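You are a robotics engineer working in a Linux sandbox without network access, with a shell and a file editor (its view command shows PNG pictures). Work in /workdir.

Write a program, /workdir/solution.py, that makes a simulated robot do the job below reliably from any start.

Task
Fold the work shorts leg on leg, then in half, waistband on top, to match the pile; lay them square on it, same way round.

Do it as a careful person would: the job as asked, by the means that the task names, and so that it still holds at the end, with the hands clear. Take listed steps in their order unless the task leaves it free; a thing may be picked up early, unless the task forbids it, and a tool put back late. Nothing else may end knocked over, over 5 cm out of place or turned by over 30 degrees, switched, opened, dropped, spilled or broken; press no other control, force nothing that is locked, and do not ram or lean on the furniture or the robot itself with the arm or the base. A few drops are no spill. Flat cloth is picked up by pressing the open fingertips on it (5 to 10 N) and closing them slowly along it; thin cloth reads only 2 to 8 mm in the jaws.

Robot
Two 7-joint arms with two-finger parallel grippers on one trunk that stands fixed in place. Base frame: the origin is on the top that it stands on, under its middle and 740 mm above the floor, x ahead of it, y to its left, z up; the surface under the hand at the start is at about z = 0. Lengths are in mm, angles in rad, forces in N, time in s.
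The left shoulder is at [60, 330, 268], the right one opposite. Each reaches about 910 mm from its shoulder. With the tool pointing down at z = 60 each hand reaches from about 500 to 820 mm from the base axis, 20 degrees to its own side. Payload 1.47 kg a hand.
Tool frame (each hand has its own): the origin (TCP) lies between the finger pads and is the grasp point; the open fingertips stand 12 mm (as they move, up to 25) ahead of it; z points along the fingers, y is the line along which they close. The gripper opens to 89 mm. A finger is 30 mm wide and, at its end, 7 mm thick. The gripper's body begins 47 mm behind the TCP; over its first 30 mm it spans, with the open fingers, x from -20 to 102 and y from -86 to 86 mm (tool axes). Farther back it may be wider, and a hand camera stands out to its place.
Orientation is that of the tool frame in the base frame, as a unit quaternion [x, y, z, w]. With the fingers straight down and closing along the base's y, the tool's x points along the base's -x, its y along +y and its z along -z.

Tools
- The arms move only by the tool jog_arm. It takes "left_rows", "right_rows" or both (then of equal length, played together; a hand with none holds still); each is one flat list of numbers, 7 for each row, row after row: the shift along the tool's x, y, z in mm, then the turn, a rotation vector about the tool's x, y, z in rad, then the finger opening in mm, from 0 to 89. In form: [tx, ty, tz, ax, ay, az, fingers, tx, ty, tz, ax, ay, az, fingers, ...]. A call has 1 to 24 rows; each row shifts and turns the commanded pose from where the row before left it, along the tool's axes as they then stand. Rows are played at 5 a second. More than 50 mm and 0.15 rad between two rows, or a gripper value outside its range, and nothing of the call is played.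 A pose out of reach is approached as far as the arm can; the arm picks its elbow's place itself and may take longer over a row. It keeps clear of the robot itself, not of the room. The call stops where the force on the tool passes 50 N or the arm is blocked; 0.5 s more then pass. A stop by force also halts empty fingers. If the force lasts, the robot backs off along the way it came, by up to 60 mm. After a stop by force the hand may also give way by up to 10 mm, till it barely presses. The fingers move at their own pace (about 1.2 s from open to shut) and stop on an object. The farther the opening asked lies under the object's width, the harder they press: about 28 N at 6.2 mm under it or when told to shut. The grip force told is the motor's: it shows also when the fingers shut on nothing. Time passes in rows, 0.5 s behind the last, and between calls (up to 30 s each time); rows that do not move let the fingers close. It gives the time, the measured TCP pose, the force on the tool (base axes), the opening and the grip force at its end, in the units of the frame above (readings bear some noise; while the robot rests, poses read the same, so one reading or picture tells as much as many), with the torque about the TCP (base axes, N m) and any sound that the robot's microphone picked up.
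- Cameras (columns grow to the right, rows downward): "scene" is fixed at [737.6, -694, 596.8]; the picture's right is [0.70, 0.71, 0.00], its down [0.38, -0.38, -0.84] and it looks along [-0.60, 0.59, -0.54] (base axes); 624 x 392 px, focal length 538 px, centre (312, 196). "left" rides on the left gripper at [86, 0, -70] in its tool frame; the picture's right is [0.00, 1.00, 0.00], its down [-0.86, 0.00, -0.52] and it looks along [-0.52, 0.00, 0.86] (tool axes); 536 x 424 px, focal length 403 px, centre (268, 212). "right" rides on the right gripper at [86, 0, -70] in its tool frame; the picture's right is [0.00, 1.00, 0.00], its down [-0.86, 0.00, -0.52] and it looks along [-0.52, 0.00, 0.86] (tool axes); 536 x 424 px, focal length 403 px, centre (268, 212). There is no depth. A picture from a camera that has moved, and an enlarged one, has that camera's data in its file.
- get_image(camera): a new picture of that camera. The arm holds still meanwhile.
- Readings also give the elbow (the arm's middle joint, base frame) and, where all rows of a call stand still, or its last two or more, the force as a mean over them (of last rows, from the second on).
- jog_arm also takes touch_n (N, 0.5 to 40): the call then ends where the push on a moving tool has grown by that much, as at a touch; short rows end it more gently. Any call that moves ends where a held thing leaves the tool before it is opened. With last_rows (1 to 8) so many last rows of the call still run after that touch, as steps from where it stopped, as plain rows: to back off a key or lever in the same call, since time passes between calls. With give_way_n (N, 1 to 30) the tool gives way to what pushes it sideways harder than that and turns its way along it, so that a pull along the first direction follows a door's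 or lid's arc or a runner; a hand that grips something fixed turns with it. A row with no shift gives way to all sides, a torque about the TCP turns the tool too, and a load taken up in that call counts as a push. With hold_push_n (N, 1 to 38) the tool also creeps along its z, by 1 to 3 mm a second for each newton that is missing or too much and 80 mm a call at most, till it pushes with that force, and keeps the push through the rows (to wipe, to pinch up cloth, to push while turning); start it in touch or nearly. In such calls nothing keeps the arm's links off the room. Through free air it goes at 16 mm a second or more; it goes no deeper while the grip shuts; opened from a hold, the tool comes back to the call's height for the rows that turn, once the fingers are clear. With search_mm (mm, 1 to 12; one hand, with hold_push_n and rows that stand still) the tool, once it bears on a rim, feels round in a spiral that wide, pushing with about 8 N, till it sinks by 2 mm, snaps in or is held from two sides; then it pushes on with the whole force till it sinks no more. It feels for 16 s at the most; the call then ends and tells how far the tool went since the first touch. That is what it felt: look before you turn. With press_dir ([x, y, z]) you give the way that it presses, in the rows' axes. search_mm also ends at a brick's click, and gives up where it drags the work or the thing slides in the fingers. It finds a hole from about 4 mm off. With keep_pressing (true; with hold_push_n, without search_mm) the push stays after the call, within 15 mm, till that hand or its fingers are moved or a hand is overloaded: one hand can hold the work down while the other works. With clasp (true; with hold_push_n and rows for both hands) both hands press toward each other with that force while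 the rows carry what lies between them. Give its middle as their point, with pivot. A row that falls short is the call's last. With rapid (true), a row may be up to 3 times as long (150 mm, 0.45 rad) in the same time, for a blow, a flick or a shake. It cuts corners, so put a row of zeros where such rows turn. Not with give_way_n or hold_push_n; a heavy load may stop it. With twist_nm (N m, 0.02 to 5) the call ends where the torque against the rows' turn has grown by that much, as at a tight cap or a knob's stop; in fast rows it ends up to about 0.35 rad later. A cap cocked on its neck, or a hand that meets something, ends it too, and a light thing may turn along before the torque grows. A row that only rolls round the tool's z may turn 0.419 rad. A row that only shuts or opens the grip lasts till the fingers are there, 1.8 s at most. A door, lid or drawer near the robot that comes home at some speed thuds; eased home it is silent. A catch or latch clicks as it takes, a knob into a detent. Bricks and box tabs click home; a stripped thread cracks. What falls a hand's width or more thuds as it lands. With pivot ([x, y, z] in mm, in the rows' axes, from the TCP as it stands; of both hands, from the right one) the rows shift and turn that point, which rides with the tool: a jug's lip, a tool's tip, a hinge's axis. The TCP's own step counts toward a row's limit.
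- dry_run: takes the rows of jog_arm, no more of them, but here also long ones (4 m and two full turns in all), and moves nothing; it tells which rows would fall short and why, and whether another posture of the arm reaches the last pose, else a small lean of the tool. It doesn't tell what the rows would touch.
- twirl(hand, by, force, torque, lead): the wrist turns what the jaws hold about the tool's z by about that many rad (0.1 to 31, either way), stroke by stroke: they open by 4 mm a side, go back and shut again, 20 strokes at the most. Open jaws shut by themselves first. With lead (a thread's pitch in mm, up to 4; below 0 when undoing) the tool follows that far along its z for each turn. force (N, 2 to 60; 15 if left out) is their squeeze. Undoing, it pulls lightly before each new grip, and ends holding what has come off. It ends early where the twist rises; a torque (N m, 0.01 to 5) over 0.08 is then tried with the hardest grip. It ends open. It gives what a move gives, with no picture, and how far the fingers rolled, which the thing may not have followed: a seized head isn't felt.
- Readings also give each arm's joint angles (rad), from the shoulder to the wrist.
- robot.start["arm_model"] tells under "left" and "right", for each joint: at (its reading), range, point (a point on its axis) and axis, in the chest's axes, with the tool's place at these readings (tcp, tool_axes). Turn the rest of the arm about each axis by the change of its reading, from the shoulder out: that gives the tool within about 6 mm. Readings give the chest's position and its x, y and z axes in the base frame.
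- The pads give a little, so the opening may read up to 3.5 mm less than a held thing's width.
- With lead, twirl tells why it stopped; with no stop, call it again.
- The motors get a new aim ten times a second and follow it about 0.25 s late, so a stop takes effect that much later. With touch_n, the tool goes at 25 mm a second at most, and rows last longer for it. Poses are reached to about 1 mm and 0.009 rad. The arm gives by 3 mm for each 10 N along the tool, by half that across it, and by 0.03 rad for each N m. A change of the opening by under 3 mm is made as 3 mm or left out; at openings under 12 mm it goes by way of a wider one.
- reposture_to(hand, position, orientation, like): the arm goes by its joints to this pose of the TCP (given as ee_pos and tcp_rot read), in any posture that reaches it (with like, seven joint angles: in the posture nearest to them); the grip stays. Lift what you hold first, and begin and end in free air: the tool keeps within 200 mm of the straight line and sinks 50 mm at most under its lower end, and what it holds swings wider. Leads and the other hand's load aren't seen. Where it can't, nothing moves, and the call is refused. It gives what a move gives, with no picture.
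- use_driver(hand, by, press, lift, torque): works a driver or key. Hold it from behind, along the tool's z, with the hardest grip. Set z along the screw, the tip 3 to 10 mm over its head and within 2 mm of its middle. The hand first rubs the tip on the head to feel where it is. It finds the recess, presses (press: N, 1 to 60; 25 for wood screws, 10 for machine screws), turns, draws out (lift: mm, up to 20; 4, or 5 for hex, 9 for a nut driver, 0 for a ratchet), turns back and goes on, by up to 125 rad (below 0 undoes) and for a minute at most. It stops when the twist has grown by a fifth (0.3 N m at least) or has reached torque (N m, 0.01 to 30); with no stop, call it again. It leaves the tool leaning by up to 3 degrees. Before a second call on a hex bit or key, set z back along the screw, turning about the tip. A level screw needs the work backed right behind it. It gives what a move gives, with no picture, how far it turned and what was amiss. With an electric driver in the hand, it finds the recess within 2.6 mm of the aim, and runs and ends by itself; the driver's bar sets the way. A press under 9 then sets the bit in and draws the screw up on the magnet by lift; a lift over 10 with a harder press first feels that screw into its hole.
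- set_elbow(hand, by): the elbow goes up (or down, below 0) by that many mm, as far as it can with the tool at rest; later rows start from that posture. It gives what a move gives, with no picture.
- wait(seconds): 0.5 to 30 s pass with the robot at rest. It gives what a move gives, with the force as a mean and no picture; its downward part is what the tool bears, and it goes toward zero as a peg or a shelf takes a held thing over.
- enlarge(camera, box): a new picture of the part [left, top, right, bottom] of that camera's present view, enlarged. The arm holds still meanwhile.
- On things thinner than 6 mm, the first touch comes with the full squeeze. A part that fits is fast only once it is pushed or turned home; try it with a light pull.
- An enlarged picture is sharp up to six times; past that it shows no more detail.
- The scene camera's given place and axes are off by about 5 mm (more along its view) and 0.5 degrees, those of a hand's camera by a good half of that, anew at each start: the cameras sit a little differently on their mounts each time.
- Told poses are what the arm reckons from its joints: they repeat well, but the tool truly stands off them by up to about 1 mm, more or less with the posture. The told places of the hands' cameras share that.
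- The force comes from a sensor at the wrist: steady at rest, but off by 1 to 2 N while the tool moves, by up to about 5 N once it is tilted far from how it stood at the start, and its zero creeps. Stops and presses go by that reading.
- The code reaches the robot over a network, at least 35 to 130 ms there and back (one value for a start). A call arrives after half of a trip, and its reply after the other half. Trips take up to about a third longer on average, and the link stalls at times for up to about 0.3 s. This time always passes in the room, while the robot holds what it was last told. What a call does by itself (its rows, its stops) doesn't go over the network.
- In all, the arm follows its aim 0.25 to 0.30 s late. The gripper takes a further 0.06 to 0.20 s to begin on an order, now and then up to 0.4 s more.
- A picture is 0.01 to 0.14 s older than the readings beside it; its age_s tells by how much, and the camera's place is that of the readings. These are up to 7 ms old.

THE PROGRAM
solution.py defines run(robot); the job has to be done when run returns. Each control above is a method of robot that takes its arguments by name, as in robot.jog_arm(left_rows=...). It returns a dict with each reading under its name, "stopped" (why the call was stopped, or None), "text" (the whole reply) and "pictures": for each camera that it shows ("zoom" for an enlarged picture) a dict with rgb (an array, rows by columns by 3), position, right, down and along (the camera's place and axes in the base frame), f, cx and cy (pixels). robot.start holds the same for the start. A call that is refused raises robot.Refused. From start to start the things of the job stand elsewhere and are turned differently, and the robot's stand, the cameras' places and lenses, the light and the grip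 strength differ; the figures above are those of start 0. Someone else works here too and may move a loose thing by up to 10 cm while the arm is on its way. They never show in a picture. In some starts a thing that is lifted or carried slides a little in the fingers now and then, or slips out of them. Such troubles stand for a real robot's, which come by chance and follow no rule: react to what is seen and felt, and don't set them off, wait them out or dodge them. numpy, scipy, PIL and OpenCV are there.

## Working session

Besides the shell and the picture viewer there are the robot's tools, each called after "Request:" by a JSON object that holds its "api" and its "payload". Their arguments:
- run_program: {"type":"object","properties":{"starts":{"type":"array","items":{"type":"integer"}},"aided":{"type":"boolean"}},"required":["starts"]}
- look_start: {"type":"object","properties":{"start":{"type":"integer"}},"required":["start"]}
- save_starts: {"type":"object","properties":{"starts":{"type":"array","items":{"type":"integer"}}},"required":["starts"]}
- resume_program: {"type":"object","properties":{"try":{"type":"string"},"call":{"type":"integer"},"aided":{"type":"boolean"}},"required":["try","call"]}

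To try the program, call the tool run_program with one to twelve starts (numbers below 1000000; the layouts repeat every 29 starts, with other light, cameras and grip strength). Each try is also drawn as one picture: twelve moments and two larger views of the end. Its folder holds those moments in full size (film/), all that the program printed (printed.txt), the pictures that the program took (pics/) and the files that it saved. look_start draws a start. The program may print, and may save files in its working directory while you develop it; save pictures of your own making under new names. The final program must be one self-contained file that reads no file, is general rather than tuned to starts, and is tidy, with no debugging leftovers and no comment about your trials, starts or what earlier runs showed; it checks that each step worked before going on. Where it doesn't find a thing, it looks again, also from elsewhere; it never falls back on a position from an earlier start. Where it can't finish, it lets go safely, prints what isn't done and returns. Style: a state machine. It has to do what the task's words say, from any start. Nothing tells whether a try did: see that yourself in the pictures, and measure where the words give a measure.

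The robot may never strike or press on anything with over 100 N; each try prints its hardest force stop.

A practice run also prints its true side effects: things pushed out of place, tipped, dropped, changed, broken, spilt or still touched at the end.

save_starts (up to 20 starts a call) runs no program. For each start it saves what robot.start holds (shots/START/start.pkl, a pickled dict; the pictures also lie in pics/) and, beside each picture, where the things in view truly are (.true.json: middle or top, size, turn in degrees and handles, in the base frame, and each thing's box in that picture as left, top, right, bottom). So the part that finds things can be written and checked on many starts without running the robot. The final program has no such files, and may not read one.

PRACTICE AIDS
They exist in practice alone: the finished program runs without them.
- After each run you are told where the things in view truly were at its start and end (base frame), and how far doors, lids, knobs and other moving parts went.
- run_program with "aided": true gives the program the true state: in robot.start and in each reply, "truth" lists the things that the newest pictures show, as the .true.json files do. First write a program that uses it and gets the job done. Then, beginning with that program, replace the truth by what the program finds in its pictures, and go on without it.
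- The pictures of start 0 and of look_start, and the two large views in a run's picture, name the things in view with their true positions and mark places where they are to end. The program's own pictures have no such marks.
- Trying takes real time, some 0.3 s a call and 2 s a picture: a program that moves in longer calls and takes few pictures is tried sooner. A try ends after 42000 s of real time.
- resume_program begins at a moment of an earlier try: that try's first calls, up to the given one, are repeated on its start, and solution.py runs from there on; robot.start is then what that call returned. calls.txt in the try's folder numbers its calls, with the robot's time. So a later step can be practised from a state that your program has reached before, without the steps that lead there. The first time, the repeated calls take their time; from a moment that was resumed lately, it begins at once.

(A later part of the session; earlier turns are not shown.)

View /workdir/dev/a.png

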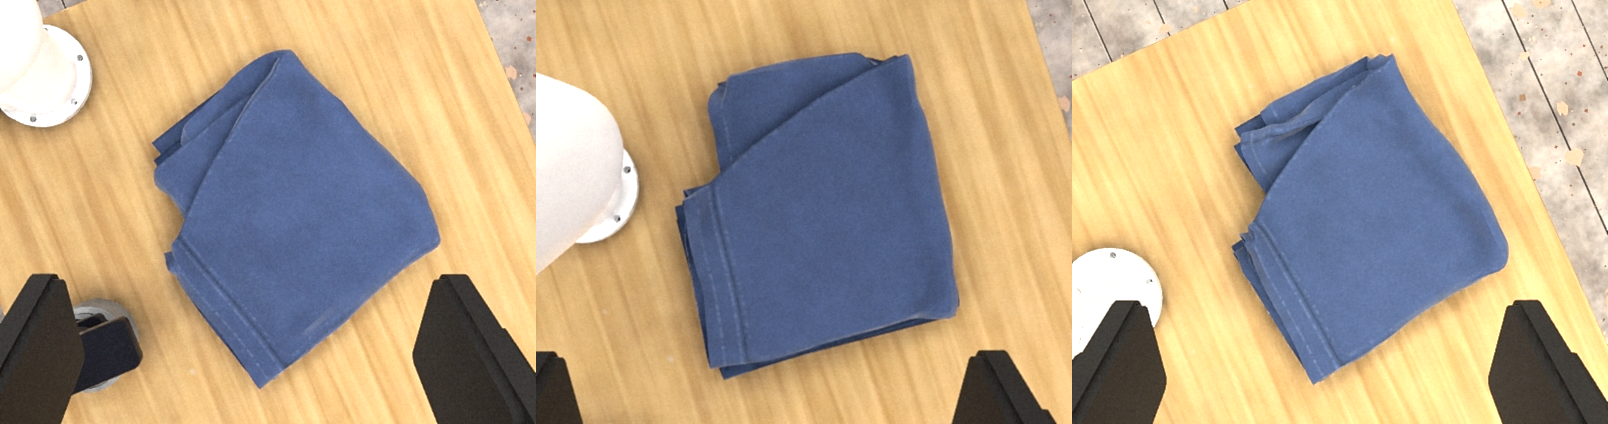

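```bash
cd /workdir && wc -l src/*.py dev/*.py dev/*.sh | tail -60
```

```text
   285 src/1_arms.py
   283 src/2_sight.py
   180 src/3_plan.py
   420 src/4_job.py
   170 dev/base.py
   196 dev/core.py
    35 dev/dbg.py
    17 dev/e1.py
    21 dev/e2.py
    10 dev/e3.py
    16 dev/e4.py
    22 dev/e5.py
    51 dev/e6.py
    29 dev/e7.py
    73 dev/f1.py
   100 dev/f2.py
    32 dev/f3.py
    34 dev/kin.py
    34 dev/lib.py
    11 dev/mm.py
    17 dev/mont.py
    18 dev/mos.py
    84 dev/shim.py
    23 dev/show.py
    16 dev/tf.py
    17 dev/tg.py
    31 dev/th.py
     8 dev/tm.py
    10 dev/tp.py
    25 dev/tplan.py
    12 dev/tv.py
    24 dev/tw.py
     6 dev/x1.py
    13 dev/x2.py
    29 dev/x3.py
    31 dev/xall.py
     2 dev/xs.py
     8 dev/mk.sh
     1 dev/reh.sh
    15 dev/sum.sh
  2409 total
```

```bash
cd /workdir && cat src/1_arms.py
```

```text
"""Folds the work shorts leg on leg, then in half, and lays them square on the pile.

Every step looks from above, pinches the cloth, lets it hang and draws it down flat.
Lengths are in mm and angles in rad, in the base frame.
"""
from collections import Counter

import cv2
import numpy as np
from scipy import ndimage
from scipy.spatial.transform import Rotation

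HANDS = ("left", "right")
SIDE = {"left": 1.0, "right": -1.0}
SHOULDER = {"left": np.array([60.0, 330.0, 268.0]), "right": np.array([60.0, -330.0, 268.0])}
UPPER_ARM, FOREARM, HAND_LENGTH, WRIST_OFFSET = 298.0, 351.0, 246.0, 76.0
CAMERA_AT = np.array([86.0, 0.0, -70.0])
CAMERA_TILT = 0.544
OPEN = 89.0
SWING_ROWS = 6                   # speeding up over one swing of the hanging cloth leaves it still
QUARTER = np.pi / 2
LEANS = np.stack(np.meshgrid(*[np.arange(-1.4, 1.41, 0.04)] * 2), -1).reshape(-1, 2)
LEANS = LEANS[np.hypot(*LEANS.T) < 1.41]


class Setback(Exception):
    """A step did not work; the job goes on from the state that the shorts are in."""


def unit(angle):
    return np.stack([np.cos(angle), np.sin(angle)], -1)


def angle_of(v):
    return np.arctan2(v[..., 1], v[..., 0])


def wrap(angle, period=2 * np.pi):
    return (angle + period / 2) % period - period / 2


def norm(v):
    return np.linalg.norm(v, axis=-1)


def lack(value, least):
    return np.maximum(least - value, 0.0)


def raised(points, z):
    points = np.asarray(points, float)[..., :2]
    return np.concatenate([points, np.broadcast_to(z, points.shape[:-1])[..., None]], -1)


def other(hand):
    return HANDS[1 - HANDS.index(hand)]


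# ---------------------------------------------------------------- poses

def pose(point, head, lean=(0.0, 0.0)):
    """A hand's pose: TCP, bearing of the camera's side, and lean of the fingers from plumb."""
    return np.array([*point, head, *lean], float)


def axes_of(p):
    lean = Rotation.from_rotvec([p[5], -p[4], 0.0])
    return (lean * Rotation.from_rotvec([0.0, 0.0, p[3]])).as_matrix() @ np.diag([1.0, -1.0, -1.0])


def bearing(hand, point):
    return angle_of(np.asarray(point)[..., :2] - SHOULDER[hand][:2])


def radius(hand, point):
    return norm(np.asarray(point)[..., :2] - SHOULDER[hand][:2])


def wrist(hand, point, lean):
    """The back of the hand and the forearm's end, from the shoulder."""
    size = norm(lean)
    fingers = raised(lean * np.sinc(size / np.pi)[..., None], -np.cos(size))
    back = point - SHOULDER[hand] - HAND_LENGTH * fingers
    aside = back - np.sum(back * fingers, -1, keepdims=True) * fingers
    return back, back - WRIST_OFFSET * aside / (norm(aside)[..., None] + 1e-6)


def stretch(hand, point, lean):
    return norm(wrist(hand, point, lean)[1])


def skeleton(hand, point, lean):
    """Points along the arm, with its elbow up."""
    back, end = wrist(hand, point, lean)
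    far = np.clip(norm(end), 100.0, UPPER_ARM + FOREARM - 1.0)
    rise = np.arctan2(end[..., 2], norm(end[..., :2]))
    rise = rise + np.arccos((far ** 2 + UPPER_ARM ** 2 - FOREARM ** 2) / (2 * far * UPPER_ARM))
    elbow = UPPER_ARM * raised(unit(angle_of(end)) * np.cos(rise)[..., None], np.sin(rise))
    joints = [0 * end, elbow, end, back, point - SHOULDER[hand]]
    parts = [a + (b - a) * s for a, b, n in zip(joints, joints[1:], (4, 6, 1, 4)) for s in np.arange(1, n + 1) / n]
    return np.stack(parts, -2) + SHOULDER[hand]


def clearance(left, right, leans=(np.zeros(2), np.zeros(2))):
    """The least distance between the two arms' middle lines."""
    a, b = skeleton("left", left, leans[0]), skeleton("right", right, leans[1])
    return norm(a[..., :, None, :] - b[..., None, :, :]).min((-1, -2))


def carrying(hand, point, head, wish=(0.0, 0.0)):
    """The pose at point whose lean is nearest to wish among those that keep the arm bent and the hand off the robot."""
    leans, point = np.vstack([wish, LEANS]), np.asarray(point, float)
    back, end = wrist(hand, point, leans)
    body = np.linspace(point, back + SHOULDER[hand], 4)[1:]
    near = lack(norm(body - SHOULDER[hand]), 172.0) + lack(norm(body - SHOULDER[other(hand)]), 220.0 if point[2] > 70.0 else 180.0)
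    cost = norm(leans - wish) + 0.03 * (lack(626.0, norm(end)) + lack(norm(end), 165.0)) + 0.08 * near.max(0)
    return pose(point, head, leans[np.argmin(cost)])


def looking(hand, target, height):
    """The pose whose camera looks down on target from that height."""
    head, far = bearing(hand, target), radius(hand, target)
    for out in np.arange(max(far, 300.0), 240.0, -15.0):
        p = pose((0, 0, 0), head, unit(head) * (CAMERA_TILT + np.arctan2(max(far - out, 0.0), height)))
        p[:3] = raised(SHOULDER[hand][:2] + unit(head) * out, height) - axes_of(p) @ CAMERA_AT
        if stretch(hand, p[:3], p[4:]) < 610.0:
            break
    return p


def facing(hand, point, back, swing=0.0):
    """The pose whose camera, under the fingers, looks level at point from the hand's own side."""
    course = -SIDE[hand] * (1.8 + swing)
    p = pose((0, 0, 0), course + SIDE[hand] * np.pi, unit(course) * (QUARTER - CAMERA_TILT))
    p[:3] = point - raised(unit(course) * back, 0.0) - axes_of(p) @ CAMERA_AT
    return p


def parked(hand):
    return pose((250.0, SIDE[hand] * 610.0, 330.0), SIDE[hand] * 0.7)


def moved(p, shift):
    return p + np.append(shift, np.zeros(3))


def arc(hand, start, goal):
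    """Poses from start to goal, swinging round the hand's shoulder."""
    way = np.linspace(start, goal, 7)
    swing = np.linspace(bearing(hand, start), bearing(hand, goal), 7)
    out = np.linspace(radius(hand, start), radius(hand, goal), 7)
    way[:, :2] = SHOULDER[hand][:2] + out[:, None] * unit(swing)
    way[1:-1] = [carrying(hand, p[:3], p[3], p[4:]) for p in way[1:-1]]
    return way


# ---------------------------------------------------------------- arms

class Arms:
    """Moves the hands through poses, and minds what they hold."""

    def __init__(self, robot):
        self.robot = robot
        self.at, self.jaws, self.holding = {}, {}, set()
        for hand in HANDS:
            roll = SIDE[hand] * robot.start[hand + "_joint angles"][6]
            self.at[hand] = pose((0, 0, 0), bearing(hand, robot.start[hand + "_ee_pos"]) + roll)
            self.jaws[hand] = OPEN
        self.read(robot.start)

    def read(self, reply):
        self.reply = reply
        for hand in HANDS:
            axes = Rotation.from_quat(reply[hand + "_tcp_rot"]).as_matrix()
            lean = unit(angle_of(axes[:, 2])) * np.arctan2(norm(axes[:2, 2]), -axes[2, 2])
            plumb = Rotation.from_rotvec([lean[1], -lean[0], 0.0]).as_matrix().T @ axes
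            head = self.at[hand][3]
            self.at[hand] = pose(reply[hand + "_ee_pos"], head + wrap(angle_of(plumb[:, 0]) - head), lean)
        lost = {hand for hand in self.holding if reply[hand + "_width"] < 0.4}
        if lost:
            self.holding -= lost
            raise Setback("the cloth left the %s hand" % " and the ".join(sorted(lost)))

    @staticmethod
    def rows(start, poses, jaws):
        rows = []
        for p, opening in zip(poses, jaws):
            back = axes_of(start).T
            rows += [*back @ (p[:3] - start[:3]), *Rotation.from_matrix(back @ axes_of(p)).as_rotvec(), opening]
            start = p
        return [round(float(v), 5) for v in rows]

    def steps(self, ways, step):
        """Cuts ways, whose k-th poses are passed together, into rows."""
        tracks = {hand: np.vstack([self.at[hand], way]) for hand, way in ways.items()}
        legs = [np.diff(track, axis=0) for track in tracks.values()]
        cost = np.max([np.maximum(norm(d[:, :3]) / step, (abs(d[:, 3]) + norm(d[:, 4:])) / 0.145) for d in legs], 0)
        clock = np.append(0.0, np.cumsum(cost + 1e-6))
        speeds = np.ones(int(np.ceil(clock[-1])))
        if self.holding and len(speeds) > 3 and step > 20.0:
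            speeds = np.convolve(speeds, np.ones(SWING_ROWS))
        ticks = clock[-1] * np.cumsum(speeds) / speeds.sum()
        return {hand: np.stack([np.interp(ticks, clock, c) for c in track.T], 1) for hand, track in tracks.items()}

    def play(self, paths, jaws=None, **options):
        """Plays the rows; tells whether all of them ran."""
        for first in range(0, len(next(iter(paths.values()))), 24):
            rows = {}
            for hand, path in paths.items():
                part = path[first:first + 24]
                start = path[first - 1] if first else self.at[hand]
                rows[hand + "_rows"] = self.rows(start, part, jaws[hand] if jaws else [self.jaws[hand]] * len(part))
            heads = {hand: self.at[hand][3] for hand in paths}
            reply = self.robot.jog_arm(**rows, **options)
            ran = not reply["stopped"] and "out of reach" not in reply["text"]
            for hand, path in paths.items():
                goal = path[first:first + 24][-1][3]
                self.at[hand][3] = goal if ran else (goal + heads[hand]) / 2
            self.read(reply)
            if not ran:
                return False
        return True

    def go(self, ways, step=47.0, **options):
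        return self.play(self.steps(ways, step), **options)

    def must(self, ways, step=47.0):
        """Goes the whole way, passing over rows that fall only a little short."""
        for _ in range(4):
            paths = self.steps(ways, step)
            if self.play(paths):
                return
            off = np.max([norm(path[:, :3] - self.at[hand][:3]) for hand, path in paths.items()], 0)
            if off[-1] < 25.0:
                return
            if off.min() > 30.0 or self.reply["stopped"]:
                break
            ways = {hand: path[min(np.argmin(off) + 2, len(path) - 1):] for hand, path in paths.items()}
        raise Setback("a hand did not get to its place")

    def travel(self, goals):
        """Takes the hands to their goals: together, or in turn where they would meet."""
        for hand in set(goals) - self.holding:
            self.unwind(hand)
        ways = {hand: arc(hand, self.at[hand], goals.get(hand, self.at[hand])) for hand in HANDS}
        plans = [ways] + [{hand: np.pad(way, ((0, 6) if hand == first else (6, 0), (0, 0)), "edge")
                           for hand, way in ways.items()} for first in HANDS]

        def room(plan):
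            left, right = plan["left"][1:-1], plan["right"][1:-1]
            return min(clearance(left[:, :3], right[:, :3], (left[:, 4:], right[:, 4:])).min(), 215.0)

        plan = max(plans, key=room)
        self.must({hand: plan[hand] for hand in goals})

    def unwind(self, hand):
        """Parks a free hand by its joints if its shoulder has twisted far round."""
        joints = self.reply[hand + "_joint angles"]
        if abs(joints[0] + SIDE[hand] * bearing(hand, self.at[hand])) > 1.4 and self.at[hand][2] > 110.0:
            p = parked(hand)
            like = [-SIDE[hand] * bearing(hand, p), -0.4, 0.0, 2.1, 0.0, 1.4, SIDE[hand] * (p[3] - bearing(hand, p))]
            reply = self.robot.reposture_to(hand=hand, position=p[:3].tolist(), like=[float(v) for v in like],
                                            orientation=Rotation.from_matrix(axes_of(p)).as_quat().tolist())
            self.at[hand] = p
            self.read(reply)

    def wait(self, seconds):
        self.read(self.robot.wait(seconds=seconds))

    def set_jaws(self, hands, opening):
        self.holding -= set(hands)
        self.jaws.update({hand: opening for hand in hands})
        self.play({hand: [self.at[hand]] for hand in hands})

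    def confirm_hold(self, hands):
        self.jaws.update({hand: 0.0 for hand in hands})
        self.holding |= set(hands)
        self.read(self.reply)

    def span(self):
        return self.at["left"][:3] - self.at["right"][:3]

    def tension(self):
        pull = np.subtract(self.reply["right_wrist_force"], self.reply["left_wrist_force"])
        return pull @ self.span() / norm(self.span()) / 2
```

```bash
cd /workdir && cat src/2_sight.py
```

```text
# ---------------------------------------------------------------- sight

CELL = 2.0
CORNER = np.array([-100.0, -900.0])
CELLS = CORNER + CELL * np.stack(np.meshgrid(np.arange(550), np.arange(950), indexing="ij"), -1)
CLOTH_BLUE, WOOD_BLUE = -0.33, -0.88

# One side of the flat shorts: out from the centre seam, and down from the waist.
LENGTH, WAIST, HEM, CROTCH = 465.0, 190.0, 290.0, 270.0
PATTERN = np.array([(0, 0), (WAIST, 8), (WAIST, 44), (209, 68), (245, 150), (271, CROTCH),
                    (HEM, LENGTH), (26, LENGTH - 4), (0, CROTCH)], float)
INSET, SEAM_INSET = 22.0, 60.0     # of the grips from the waist's edge: at its corners and in its middle
# A piece of the pile: out from its straight side, and from its fold toward its waistband.
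PIECE = np.array([(0, 0), (272, 0), (HEM, 40), (HEM, 197), (211, 197), (WAIST, 224), (WAIST, 264), (0, 264)], float)


class Frame:
    """A place and a turn on the table, or an array of them."""

    def __init__(self, origin, turn):
        self.origin, self.turn = np.asarray(origin, float), turn

    def __call__(self, x, y):
        x, y = np.asarray(x, float)[..., None], np.asarray(y, float)[..., None]
        return self.origin + x * unit(self.turn) + y * unit(self.turn + QUARTER)

    def local(self, points):
        d = np.asarray(points)[..., :2] - self.origin
        return np.stack([d @ unit(self.turn), d @ unit(self.turn + QUARTER)], -1)


def project(picture, points):
    d = np.asarray(points, float) - picture["position"]
    depth = np.maximum(d @ picture["along"], 1.0)
    return np.stack([picture["cx"] + picture["f"] * (d @ picture["right"]) / depth,
                     picture["cy"] + picture["f"] * (d @ picture["down"]) / depth], -1)


def sample(image, picture, points):
    """The image's values at these points; NaN where the picture doesn't show them."""
    pixels = project(picture, points).astype(np.float32)
    return cv2.remap(image, pixels[..., 0], pixels[..., 1], cv2.INTER_LINEAR,
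                     borderMode=cv2.BORDER_CONSTANT, borderValue=np.nan)


def slopes(picture):
    rows, columns = np.indices(picture["rgb"].shape[:2])
    return (columns - picture["cx"]) / picture["f"], (rows - picture["cy"]) / picture["f"]


def colours(picture):
    """Log of blue over red, and brightness."""
    rgb = cv2.GaussianBlur(picture["rgb"][:, :, :3].astype(np.float32), (0, 0), 0.7) + 4.0
    return np.log(rgb[..., 2] / rgb[..., 0]), rgb[..., 1]


def cloth_tint(picture):
    """How blue this camera sees the cloth from above; None where it shows too little of it."""
    blue, _ = colours(picture)
    return float(np.median(blue[blue > 0.15])) if picture["along"][2] < -0.7 and (blue > 0.15).sum() > 4000 else None


def blueness(picture):
    """Blue over red, counted from the cloth's own; NaN where the open fingers stand."""
    across, down = slopes(picture)
    return np.where((down > 0.15) & (abs(across) > 0.29), np.nan, colours(picture)[0] - picture["tint"]).astype(np.float32)


def view_margin(p, points):
    """How far, as a slope, the points stay inside the free part of the picture from the hand's pose p."""
    d = (raised(points, 0.0) - p[:3]) @ axes_of(p) - CAMERA_AT
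    sin, cos = np.sin(CAMERA_TILT), np.cos(CAMERA_TILT)
    depth = d @ (-sin, 0.0, cos)
    across, down = abs(d[:, 1]) / depth, d @ (-cos, 0.0, -sin) / depth
    return np.minimum.reduce([0.64 - across, 0.5 - abs(down), np.maximum(0.15 - down, 0.29 - across)]).min()


def behind_robot(p, points):
    """The share of the points that an arm's base hides from the hand's camera at pose p."""
    eye = p[:3] + axes_of(p) @ CAMERA_AT
    return np.mean([radius(hand, points + (eye[:2] - points) * z / eye[2]) < wide
                    for hand in HANDS for z, wide in ((170.0, 90.0), (320.0, 135.0))])


def plan_view(pictures, z):
    """Blueness over the table's cells."""
    return np.fmax.reduce([sample(blueness(p), p, raised(CELLS, z)) for p in pictures])


def largest(mask):
    labels, count = ndimage.label(mask)
    return labels == 1 + np.argmax(np.bincount(labels.ravel())[1:]) if count else mask


def depth_in(mask):
    """How far each cell lies inside the mask; below zero outside it."""
    inner, outer = (cv2.distanceTransform(m.astype(np.uint8), cv2.DIST_L2, 5) for m in (mask, ~mask))
    return CELL * np.where(mask, np.minimum(inner, 1e3) - 0.5, 0.5 - np.minimum(outer, 1e3))


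def lookup(field, points):
    index = np.moveaxis((np.asarray(points)[..., :2] - CORNER) / CELL, -1, 0)
    return ndimage.map_coordinates(field, index.reshape(2, -1), order=1, mode="nearest").reshape(index.shape[1:])


def filled(polygon):
    corners = np.round((polygon - CORNER) / CELL * 16)[:, ::-1].astype(np.int32)
    return cv2.fillPoly(np.zeros(CELLS.shape[:2], np.uint8), [corners], 1, shift=4) > 0


def hull(mask):
    return filled(cv2.convexHull(CELLS[mask].astype(np.float32))[:, 0])


def outline(polygon, spacing=8.0):
    ends = zip(polygon, np.roll(polygon, -1, 0))
    return np.vstack([np.linspace(a, b, int(norm(b - a) / spacing) + 1, endpoint=False) for a, b in ends])


def edge_distance(mask, unknown=None):
    """How far each cell lies from the mask's edge; NaN where that can't be seen."""
    off = abs(depth_in(mask))
    return off if unknown is None else np.where(depth_in(unknown) < -6.0, off, np.nan)


def fit(off, points, frame, weights=1.0, reach=45.0):
    """Moves frame so that the points, given in it, lie on the edge whose distance is given."""
    middle = points.mean(0)
    steps = np.stack(np.meshgrid(*[np.linspace(-1.0, 1.0, 7)] * 3), -1).reshape(-1, 1, 3)
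    best = np.append(frame(*middle), frame.turn)
    while reach > 1.0:
        tried = best + steps * reach * (1.0, 1.0, 1.0 / 200.0)
        far = np.nan_to_num(lookup(off, Frame(tried[..., :2], tried[..., 2])(*(points - middle).T)), nan=12.0)
        best = tried[np.argmin((weights * np.log1p((far / max(reach / 4, 4.0)) ** 2)).sum(-1)), 0]
        reach *= 0.5
    return Frame(Frame(best[:2], best[2])(*-middle), best[2])


def find_pile(cloth, near=None):
    """The top piece's frame, and the share of its outline that lies on the cloth's edge."""
    depth, rim = depth_in(cloth), outline(PIECE)
    middles = CELLS[::6, ::6][depth[::6, ::6] > 80.0]
    if near is not None:
        middles = middles[norm(middles - near) < 170.0]
    if not len(middles):
        return None, 0.0
    turns = np.radians(np.arange(0.0, 360.0, 6.0))
    shapes = Frame(np.zeros(2), turns[:, None])(*(rim[::3] - rim.mean(0)).T)
    cost = np.minimum(abs(lookup(depth, middles[:, None, None] + shapes) - 4.0), 25.0).mean(-1)
    m, t = np.unravel_index(np.argmin(cost), cost.shape)
    frame = Frame(Frame(middles[m], turns[t])(*-rim.mean(0)), turns[t])
    # The piece underneath may show at the fold and the hems, so those edges count little.
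    weights = np.where((rim[:, 1] > 200.0) | (rim[:, 0] < 1.0) & (rim[:, 1] > 130.0), 1.0, 0.2)
    frame = fit(abs(depth), rim, frame, weights, 20.0)
    return frame, np.mean(abs(lookup(depth, frame(*rim.T)) - 7.0) < 15.0)


def corner_grip(shorts, toward):
    """A grip just inside the corner that lies farthest that way."""
    cells = CELLS[shorts]
    tip = cells[np.argmax(cells @ toward)]
    inward = cells[norm(cells - tip) < 60.0].mean(0) - tip
    return tip + inward / (norm(inward) + 1e-6) * 28.0


def find_waist(shorts, unknown, toward):
    """The pattern's frame at the end of the shorts that lies that way, and how far the waistband is off it at worst."""
    rim = outline(np.array([(WAIST, 40), (WAIST, 0), (-WAIST, 0), (-WAIST, 40)]), 5.0)
    rim = rim[rim[:, 1] < 35.0]
    ends = rim[:, 1] > 0.0
    off, cells, found = edge_distance(shorts, unknown), CELLS[shorts], []
    for turn in toward + np.array([-0.3, 0.0, 0.3]):
        ahead = cells @ unit(turn)
        waist = Frame(cells[ahead > ahead.max() - 60.0].mean(0) + 25.0 * unit(turn), turn + QUARTER)
        waist = fit(off, rim, waist, np.where(ends, 2.5, 1.0), 60.0)
        far = lookup(off, waist(*rim.T))
        seen = ~np.isnan(far)
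        hips = filled(waist([-WAIST, WAIST, WAIST, -WAIST], [0, 0, 130, 130]))
        backed = shorts[hips].mean() > 0.4 and (shorts | unknown)[hips].mean() > 0.85
        found.append((waist, far[seen].max() if backed and seen.mean() > 0.35 and seen[ends].sum() > 4 else np.inf))
    return min(found, key=lambda f: f[1])


def waist_grips(shorts, waist):
    """Grips just inside the waist's two corners."""
    out, down = waist.local(CELLS[shorts]).T
    grips = []
    for side in (1.0, -1.0):
        top = down[abs(side * out - WAIST + 35.0) < 12.0].min(initial=10.0)
        edge = (side * out)[abs(down - top - 20.0) < 8.0].max(initial=WAIST - 10.0)
        grips.append(waist(side * (edge - 14.0), top + INSET))
    return grips


def find_slit(shorts, waist):
    """The slit between the legs, from the crotch to the hems: rows of place, width and distance from the waist."""
    out, rows = np.arange(-170.0, 171.0, 1.0), []
    depth = depth_in(shorts)
    for down in np.arange(CROTCH - 70.0, LENGTH + 40.0, 4.0):
        runs, _ = ndimage.label(lookup(depth, waist(out, down + 0 * out)) < 0.0)
        run = runs[abs(out - (rows[-1][0] if rows else 0.0)) < (12.0 if rows else 45.0)].max()
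        if run:
            slit = out[runs == run]
            if rows and np.ptp(slit) > rows[-1][1] + 30.0 or abs(slit).max() > 165.0:
                break
            rows.append((slit.mean(), np.ptp(slit), down))
        elif rows:
            break
    return np.array(rows).reshape(-1, 3)


def seam_grips(shorts, waist):
    """If the shorts lie open: the grip under the waistband, and the places and widths at which the legs are to be
    drawn together, the last of them at the hems. Else None."""
    slit = find_slit(shorts, waist)
    if len(slit) < 30 or not CROTCH - 18.0 < slit[0, 2] < CROTCH + 35.0 or slit[-1, 2] < LENGTH - 35.0:
        return None
    slit, gaps = slit[:-7], []
    if abs(slit[-1, 0]) > 45.0 or slit[-1, 1] > 150.0:
        return None
    while True:
        rest = slit[:, 1] - 1.1 * sum(gap for _, gap in gaps)
        row = np.flatnonzero(rest < 60.0)[-1]
        gaps.append((waist(slit[row, 0], slit[row, 2]), max(rest[row] - 4.0, 0.0)))
        if row == len(slit) - 1 or len(gaps) > 3:
            return waist(0.0, SEAM_INSET), gaps


def find_legs(shorts, unknown, guess):
    """Of the shorts lying leg on leg: their frame, whose y points to the waist, how far their edge is off the pattern
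    at worst, and how far out their hems reach."""
    rim, off = outline(PATTERN * (1, -1), 5.0), edge_distance(shorts, unknown)
    upper = rim[:, 1] > -CROTCH
    legs = fit(off, rim, guess, np.where(upper, 1.0, 0.15))
    missing = np.nanmax(lookup(off, legs(*rim.T)) * np.where(upper, 1.0, 0.6), initial=0.0)
    jutting = -depth_in(filled(legs(*(PATTERN * (1, -1)).T)))[shorts].min()
    out, up = legs.local(CELLS[shorts]).T
    return legs, max(missing, 0.7 * jutting), out[up < 70.0 - LENGTH].max(initial=HEM - 10.0)


def hanging_cloth(picture):
    """In a level picture: how much each pixel is cloth, and its ray."""
    across, down = slopes(picture)
    rays = picture["along"] + across[..., None] * picture["right"] + down[..., None] * picture["down"]
    bright = colours(picture)[1]
    least = np.interp(bright, (15.0, 40.0, 110.0, 150.0), (-0.58, -0.44, -0.36, -0.1))
    shade = np.clip((blueness(picture) - least) / 0.12 + 0.5, 0.0, 1.0).astype(np.float32)
    return shade, rays


def hanging_end(picture):
    """The rays to the hanging cloth's lowest point and to the middle of the cloth round it; None if there is none."""
    shade, rays = hanging_cloth(picture)
    over_pile = rays[..., 2] > (40.0 - picture["position"][2]) / 1150.0
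    labels, _ = ndimage.label(ndimage.binary_opening((shade > 0.5) & over_pile, iterations=3))
    above = np.bincount(labels[rays[..., 2] > 0.25], minlength=2)[1:]
    if above.max() < 700:
        return None
    cloth = rays[labels == 1 + np.argmax(above)]
    tip = cloth[cloth[:, 2] < cloth[:, 2].min() + 0.004]
    tip = tip[np.argmin(norm(tip - np.median(tip, 0)))]
    return tip, cloth[norm(cloth - tip) < 0.13].mean(0)


def lowest_corner(main, others):
    """Where to take the hanging cloth: just above its lowest point, ranged by stereo. None if that isn't clear."""
    end = hanging_end(main)
    if end is None:
        return None
    tip, inner = end
    shade, rays = hanging_cloth(main)
    near = (norm(rays - tip) < 0.1) & ~np.isnan(shade)
    weights = np.exp(-(norm(rays[near] - tip) / 0.06) ** 2)
    ranges = 1.0 / np.linspace(1.0 / 680.0, 1.0 / 190.0, 200)
    points = main["position"] + ranges[:, None, None] * rays[near]
    errors = np.array([abs(sample(hanging_cloth(p)[0], p, points) - shade[near]) for p in others])
    cost = np.nan_to_num(errors, nan=0.15).mean(0) @ weights / weights.sum()
    best = np.argmin(cost)
    if cost[best] > 0.17 or cost[best] > 0.6 * np.median(cost) or best in (0, len(cost) - 1):
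        return None
    return main["position"] + ranges[best] * tip + 28.0 * (inner - tip) / (norm(inner - tip) + 1e-9)
```

```bash
cd /workdir && cat src/3_plan.py
```

```text
# ---------------------------------------------------------------- where to work

FOLD = 265.0                     # from the waist to the second fold
PIECE_WIDTH = 305.0              # of a folded piece, at its hems
FOLD_GRIPS = {"right": 32.0, "left": 222.0}
HEM_RUN, WAIST_RUN = 270.0, 465.0    # how far the hands draw the shorts along the table


class Site:
    """The table and the pile on it; rates places by how many mm they lack."""

    def __init__(self, table, pile):
        self.table, self.failed = depth_in(table), []
        self.set_pile(pile)
        spots = CELLS[::10, ::10][(self.table[::10, ::10] > 10.0) & (CELLS[::10, ::10, 0] > 40.0)]
        spots = spots[(radius("left", spots) < 850.0) & (radius("right", spots) < 850.0)]
        turns = np.radians(np.arange(0.0, 360.0, 10.0))
        self.lanes = Frame(np.repeat(spots, len(turns), 0), np.tile(turns, len(spots)))

    def set_pile(self, frame):
        self.pile = frame
        self.off_pile = -depth_in(filled(frame(*PIECE.T)) | filled(frame(*(PIECE + (16.0, -20.0)).T)))

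    def floor(self, points):
        """The height of what a hand finds under it there."""
        return np.where(lookup(self.off_pile, points) < 35.0, 32.0, 0.0)

    def hand_cost(self, hand, points, farthest=700.0, nearest=205.0):
        far = radius(hand, points)
        return (lack(far, nearest) + lack(farthest, far) + lack(radius(other(hand), points), 210.0)
                + lack(norm(points), 135.0) + lack(points[..., 0], 70.0))

    def pinch_cost(self, hand, points):
        off_pile = lookup(self.off_pile, points)
        return (self.hand_cost(hand, points) + lack(lookup(self.table, points), 25.0)
                + 0.7 * lack(abs(off_pile), 55.0) + 15.0 * (off_pile < 0.0))

    def on_pile(self, points, margin=20.0):
        return np.minimum(lack(lookup(self.off_pile, points), margin), 60.0)

    def cloth_cost(self, points):
        """For points all over the cloth, on the first axis."""
        robot = lack(np.minimum(radius("left", points), radius("right", points)), 95.0) + lack(norm(points), 80.0)
        over = lack(lookup(self.table, points), 5.0)
        return robot.max(0) + 0.6 * over.mean(0) + lack(130.0, over.max(0)) + 3.0 * self.on_pile(points).mean(0)

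    @staticmethod
    def crossing(left, right):
        return 2.5 * lack(np.minimum(*(clearance(raised(left, z), raised(right, z)) for z in (30.0, 170.0))), 170.0)

    def pair_cost(self, left, right):
        return self.pinch_cost("left", left) + self.pinch_cost("right", right) + self.crossing(left, right)

    def choose(self, rough, fine):
        """The best lane: rough rates all of them, fine adds to that for the better ones."""
        cost = rough(self.lanes)
        for lane in self.failed:
            cost += 15.0 * ((norm(self.lanes.origin - lane.origin) < 45.0) & (abs(wrap(self.lanes.turn - lane.turn)) < 0.2))
        good = np.argsort(cost)[:2000]
        lanes = Frame(self.lanes.origin[good], self.lanes.turn[good])
        cost = cost[good] + fine(lanes)
        best = np.argmin(cost)
        return Frame(lanes.origin[best], lanes.turn[best]), cost[best]

    def drag_cost(self, lanes, ends, run, rim):
        """The hands, at ends across the lane, draw the cloth with that rim along it to its origin."""
        points = np.vstack([rim, (rim[::2] + rim.mean(0)) / 2])
        cost = self.cloth_cost(lanes(points[:, :1], points[:, 1:]))
        for hand, across in ends.items():
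            end, start = lanes(0.0, across), lanes(-run, across)
            cost += (self.hand_cost(hand, end, 740.0) + self.hand_cost(hand, start, 800.0, 165.0)
                     + self.hand_cost(hand, (start + end) / 2, 790.0, 185.0)
                     + lack(lookup(self.table, end), 20.0) + 0.5 * self.floor(end))
        return cost

    def hem_lane(self, span):
        """Where to draw the shorts down by their hems, away from the robot; the waist stays within reach."""
        ends = {hand: SIDE[hand] * span / 2 for hand in HANDS}
        rim = outline(np.array([(0, -span / 2), (0, span / 2), (-170, 270), (-HEM_RUN, WAIST), (-HEM_RUN, -WAIST),
                                (-170, -270)]), 70.0)

        def grips(lanes):
            return [lanes(-HEM_RUN, SIDE[hand] * (WAIST - 25.0)) for hand in HANDS]

        def rough(lanes):
            return (self.drag_cost(lanes, ends, HEM_RUN, rim)
                    + sum(lack(lookup(self.table, lanes(0.0, ends[hand])), 55.0) for hand in HANDS)
                    + sum(self.on_pile(lanes(-HEM_RUN, across), 40.0) for across in (-WAIST, 0.0, WAIST))
                    + sum(lack(radius(hand, lanes(-HEM_RUN, across)), 150.0) for hand in HANDS for across in (-95.0, 0.0, 95.0))
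                    + 1.5 * sum(self.pinch_cost(hand, p) for hand, p in zip(HANDS, grips(lanes))))

        def fine(lanes):
            return (sum(self.crossing(*(lanes(along, ends[hand]) for hand in HANDS)) for along in (0.0, -HEM_RUN))
                    + self.crossing(*grips(lanes)) + 8.0 * abs(wrap(lanes.turn)))

        return self.choose(rough, fine)[0]

    def waist_lane(self):
        """Where to draw the shorts down by their waist, toward the robot; their centre seam stays within reach."""
        ends = {hand: -SIDE[hand] * (WAIST - 15.0) for hand in HANDS}
        side = np.column_stack([INSET - PATTERN[1:-2, 1], PATTERN[1:-2, 0]])
        rim = outline(np.vstack([side, side[::-1] * (1, -1)]), 90.0)

        onward = {hand: self.legs_lane(hand)[1] for hand in HANDS}

        def seam_cost(lanes, crossing):
            waist, hems = lanes(INSET - SEAM_INSET, 0.0), lanes(2 * INSET - LENGTH, 0.0)
            return np.minimum(*(onward[hand] + 1.5 * (self.pinch_cost("left", left) + self.pinch_cost("right", right))
                                + (self.crossing(left, right) if crossing else 0.0)
                                for hand, left, right in (("left", waist, hems), ("right", hems, waist))))

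        def rough(lanes):
            corners = [self.on_pile(lanes(INSET, side * WAIST), 35.0) for side in (1, -1)]
            in_view = (self.on_pile(lanes(INSET - CROTCH, 0.0), 40.0) + self.on_pile(lanes(2 * INSET - LENGTH, 0.0), 75.0)
                       + np.minimum(*corners) + 0.4 * np.maximum(*corners))
            return self.drag_cost(lanes, ends, WAIST_RUN, rim) + seam_cost(lanes, False) + in_view

        def fine(lanes):
            return (sum(self.crossing(*(lanes(along, ends[hand]) for hand in HANDS)) for along in (0.0, -WAIST_RUN))
                    + seam_cost(lanes, True) - seam_cost(lanes, False) + 8.0 * abs(wrap(lanes.turn - np.pi)))

        return self.choose(rough, fine)[0]

    def legs_lane(self, waist_hand):
        """Where to draw the shorts down from their seam; the waist lies on the lane's right."""
        reach = LENGTH / 2 - INSET
        ends = {waist_hand: -reach, other(waist_hand): reach}
        rim = outline(np.column_stack([-PATTERN[:, 0], PATTERN[:, 1] - LENGTH / 2]), 90.0)

        def grips(lanes):
            return [lanes(-FOLD_GRIPS[hand], FOLD - LENGTH / 2) for hand in HANDS]

        def rough(lanes):
            return (self.drag_cost(lanes, ends, HEM + 20.0, rim)
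                    + sum(self.hand_cost(hand, lanes(35.0, ends[hand]), 760.0) for hand in HANDS)
                    + lack(lookup(self.table, lanes(-HEM, reach)), -20.0)
                    + sum(0.2 * self.on_pile(lanes(-out, -LENGTH / 2)) for out in (0.0, 50.0, 100.0))
                    + 0.2 * self.on_pile(lanes(-HEM, LENGTH / 2))
                    + 1.5 * sum(self.pinch_cost(hand, p) for hand, p in zip(HANDS, grips(lanes)))
                    + 60.0 * lack(np.sin(lanes.turn + np.pi), -0.1))

        def fine(lanes):
            return self.crossing(*grips(lanes)) + sum(
                self.crossing(*(lanes(along, ends[hand]) for hand in HANDS)) for along in (0.0, -HEM))

        return self.choose(rough, fine)

    def hanging_spot(self):
        """Where both hands reach high, well over the table."""
        spots = self.lanes.origin
        far = np.maximum(radius("left", spots), radius("right", spots))
        return spots[np.argmin(lack(465.0, far) + 0.5 * lack(lookup(self.table, spots), 200.0) + lack(spots[:, 0], 360.0))]

    def head_for(self, hand, stations):
        """The hand's head at the first of the stations that both hands pass, with the jaws square to their span."""
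        def cost(head):
            total = 0.0
            for at in stations:
                now = head + course(at) - course(stations[0])
                camera = at[hand] + 100.0 * unit(now)
                total += (400.0 * lack(2.75, abs(now - bearing(hand, at[hand]))) + lack(norm(camera), 150.0)
                          + lack(radius(hand, camera), 190.0) + 0.5 * lack(norm(camera - at[other(hand)]), 220.0)
                          + lack(640.0, radius(hand, at[hand])) * lack(np.cos(now - bearing(hand, at[hand])), 0.3))
            return total + 3.0 * abs(head - SIDE[hand] * QUARTER)

        return min(course(stations[0]) + np.pi * np.arange(-2, 2), key=cost)

    def passing_place(self, middle, half):
        """The place nearest to middle at which both hands, half to either side of it, have room."""
        shifts = np.stack(np.meshgrid(*[np.arange(-150.0, 151.0, 25.0)] * 2), -1).reshape(-1, 2)
        left, right = middle + shifts + half, middle + shifts - half
        cost = self.hand_cost("left", left, 760.0) + self.hand_cost("right", right, 760.0) + self.crossing(left, right)
        return middle + shifts[np.argmin(cost + 0.3 * norm(shifts))]


def course(at):
    """The bearing from the right hand to the left one."""
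    return QUARTER + wrap(angle_of(at["left"][:2] - at["right"][:2]) - QUARTER)
```

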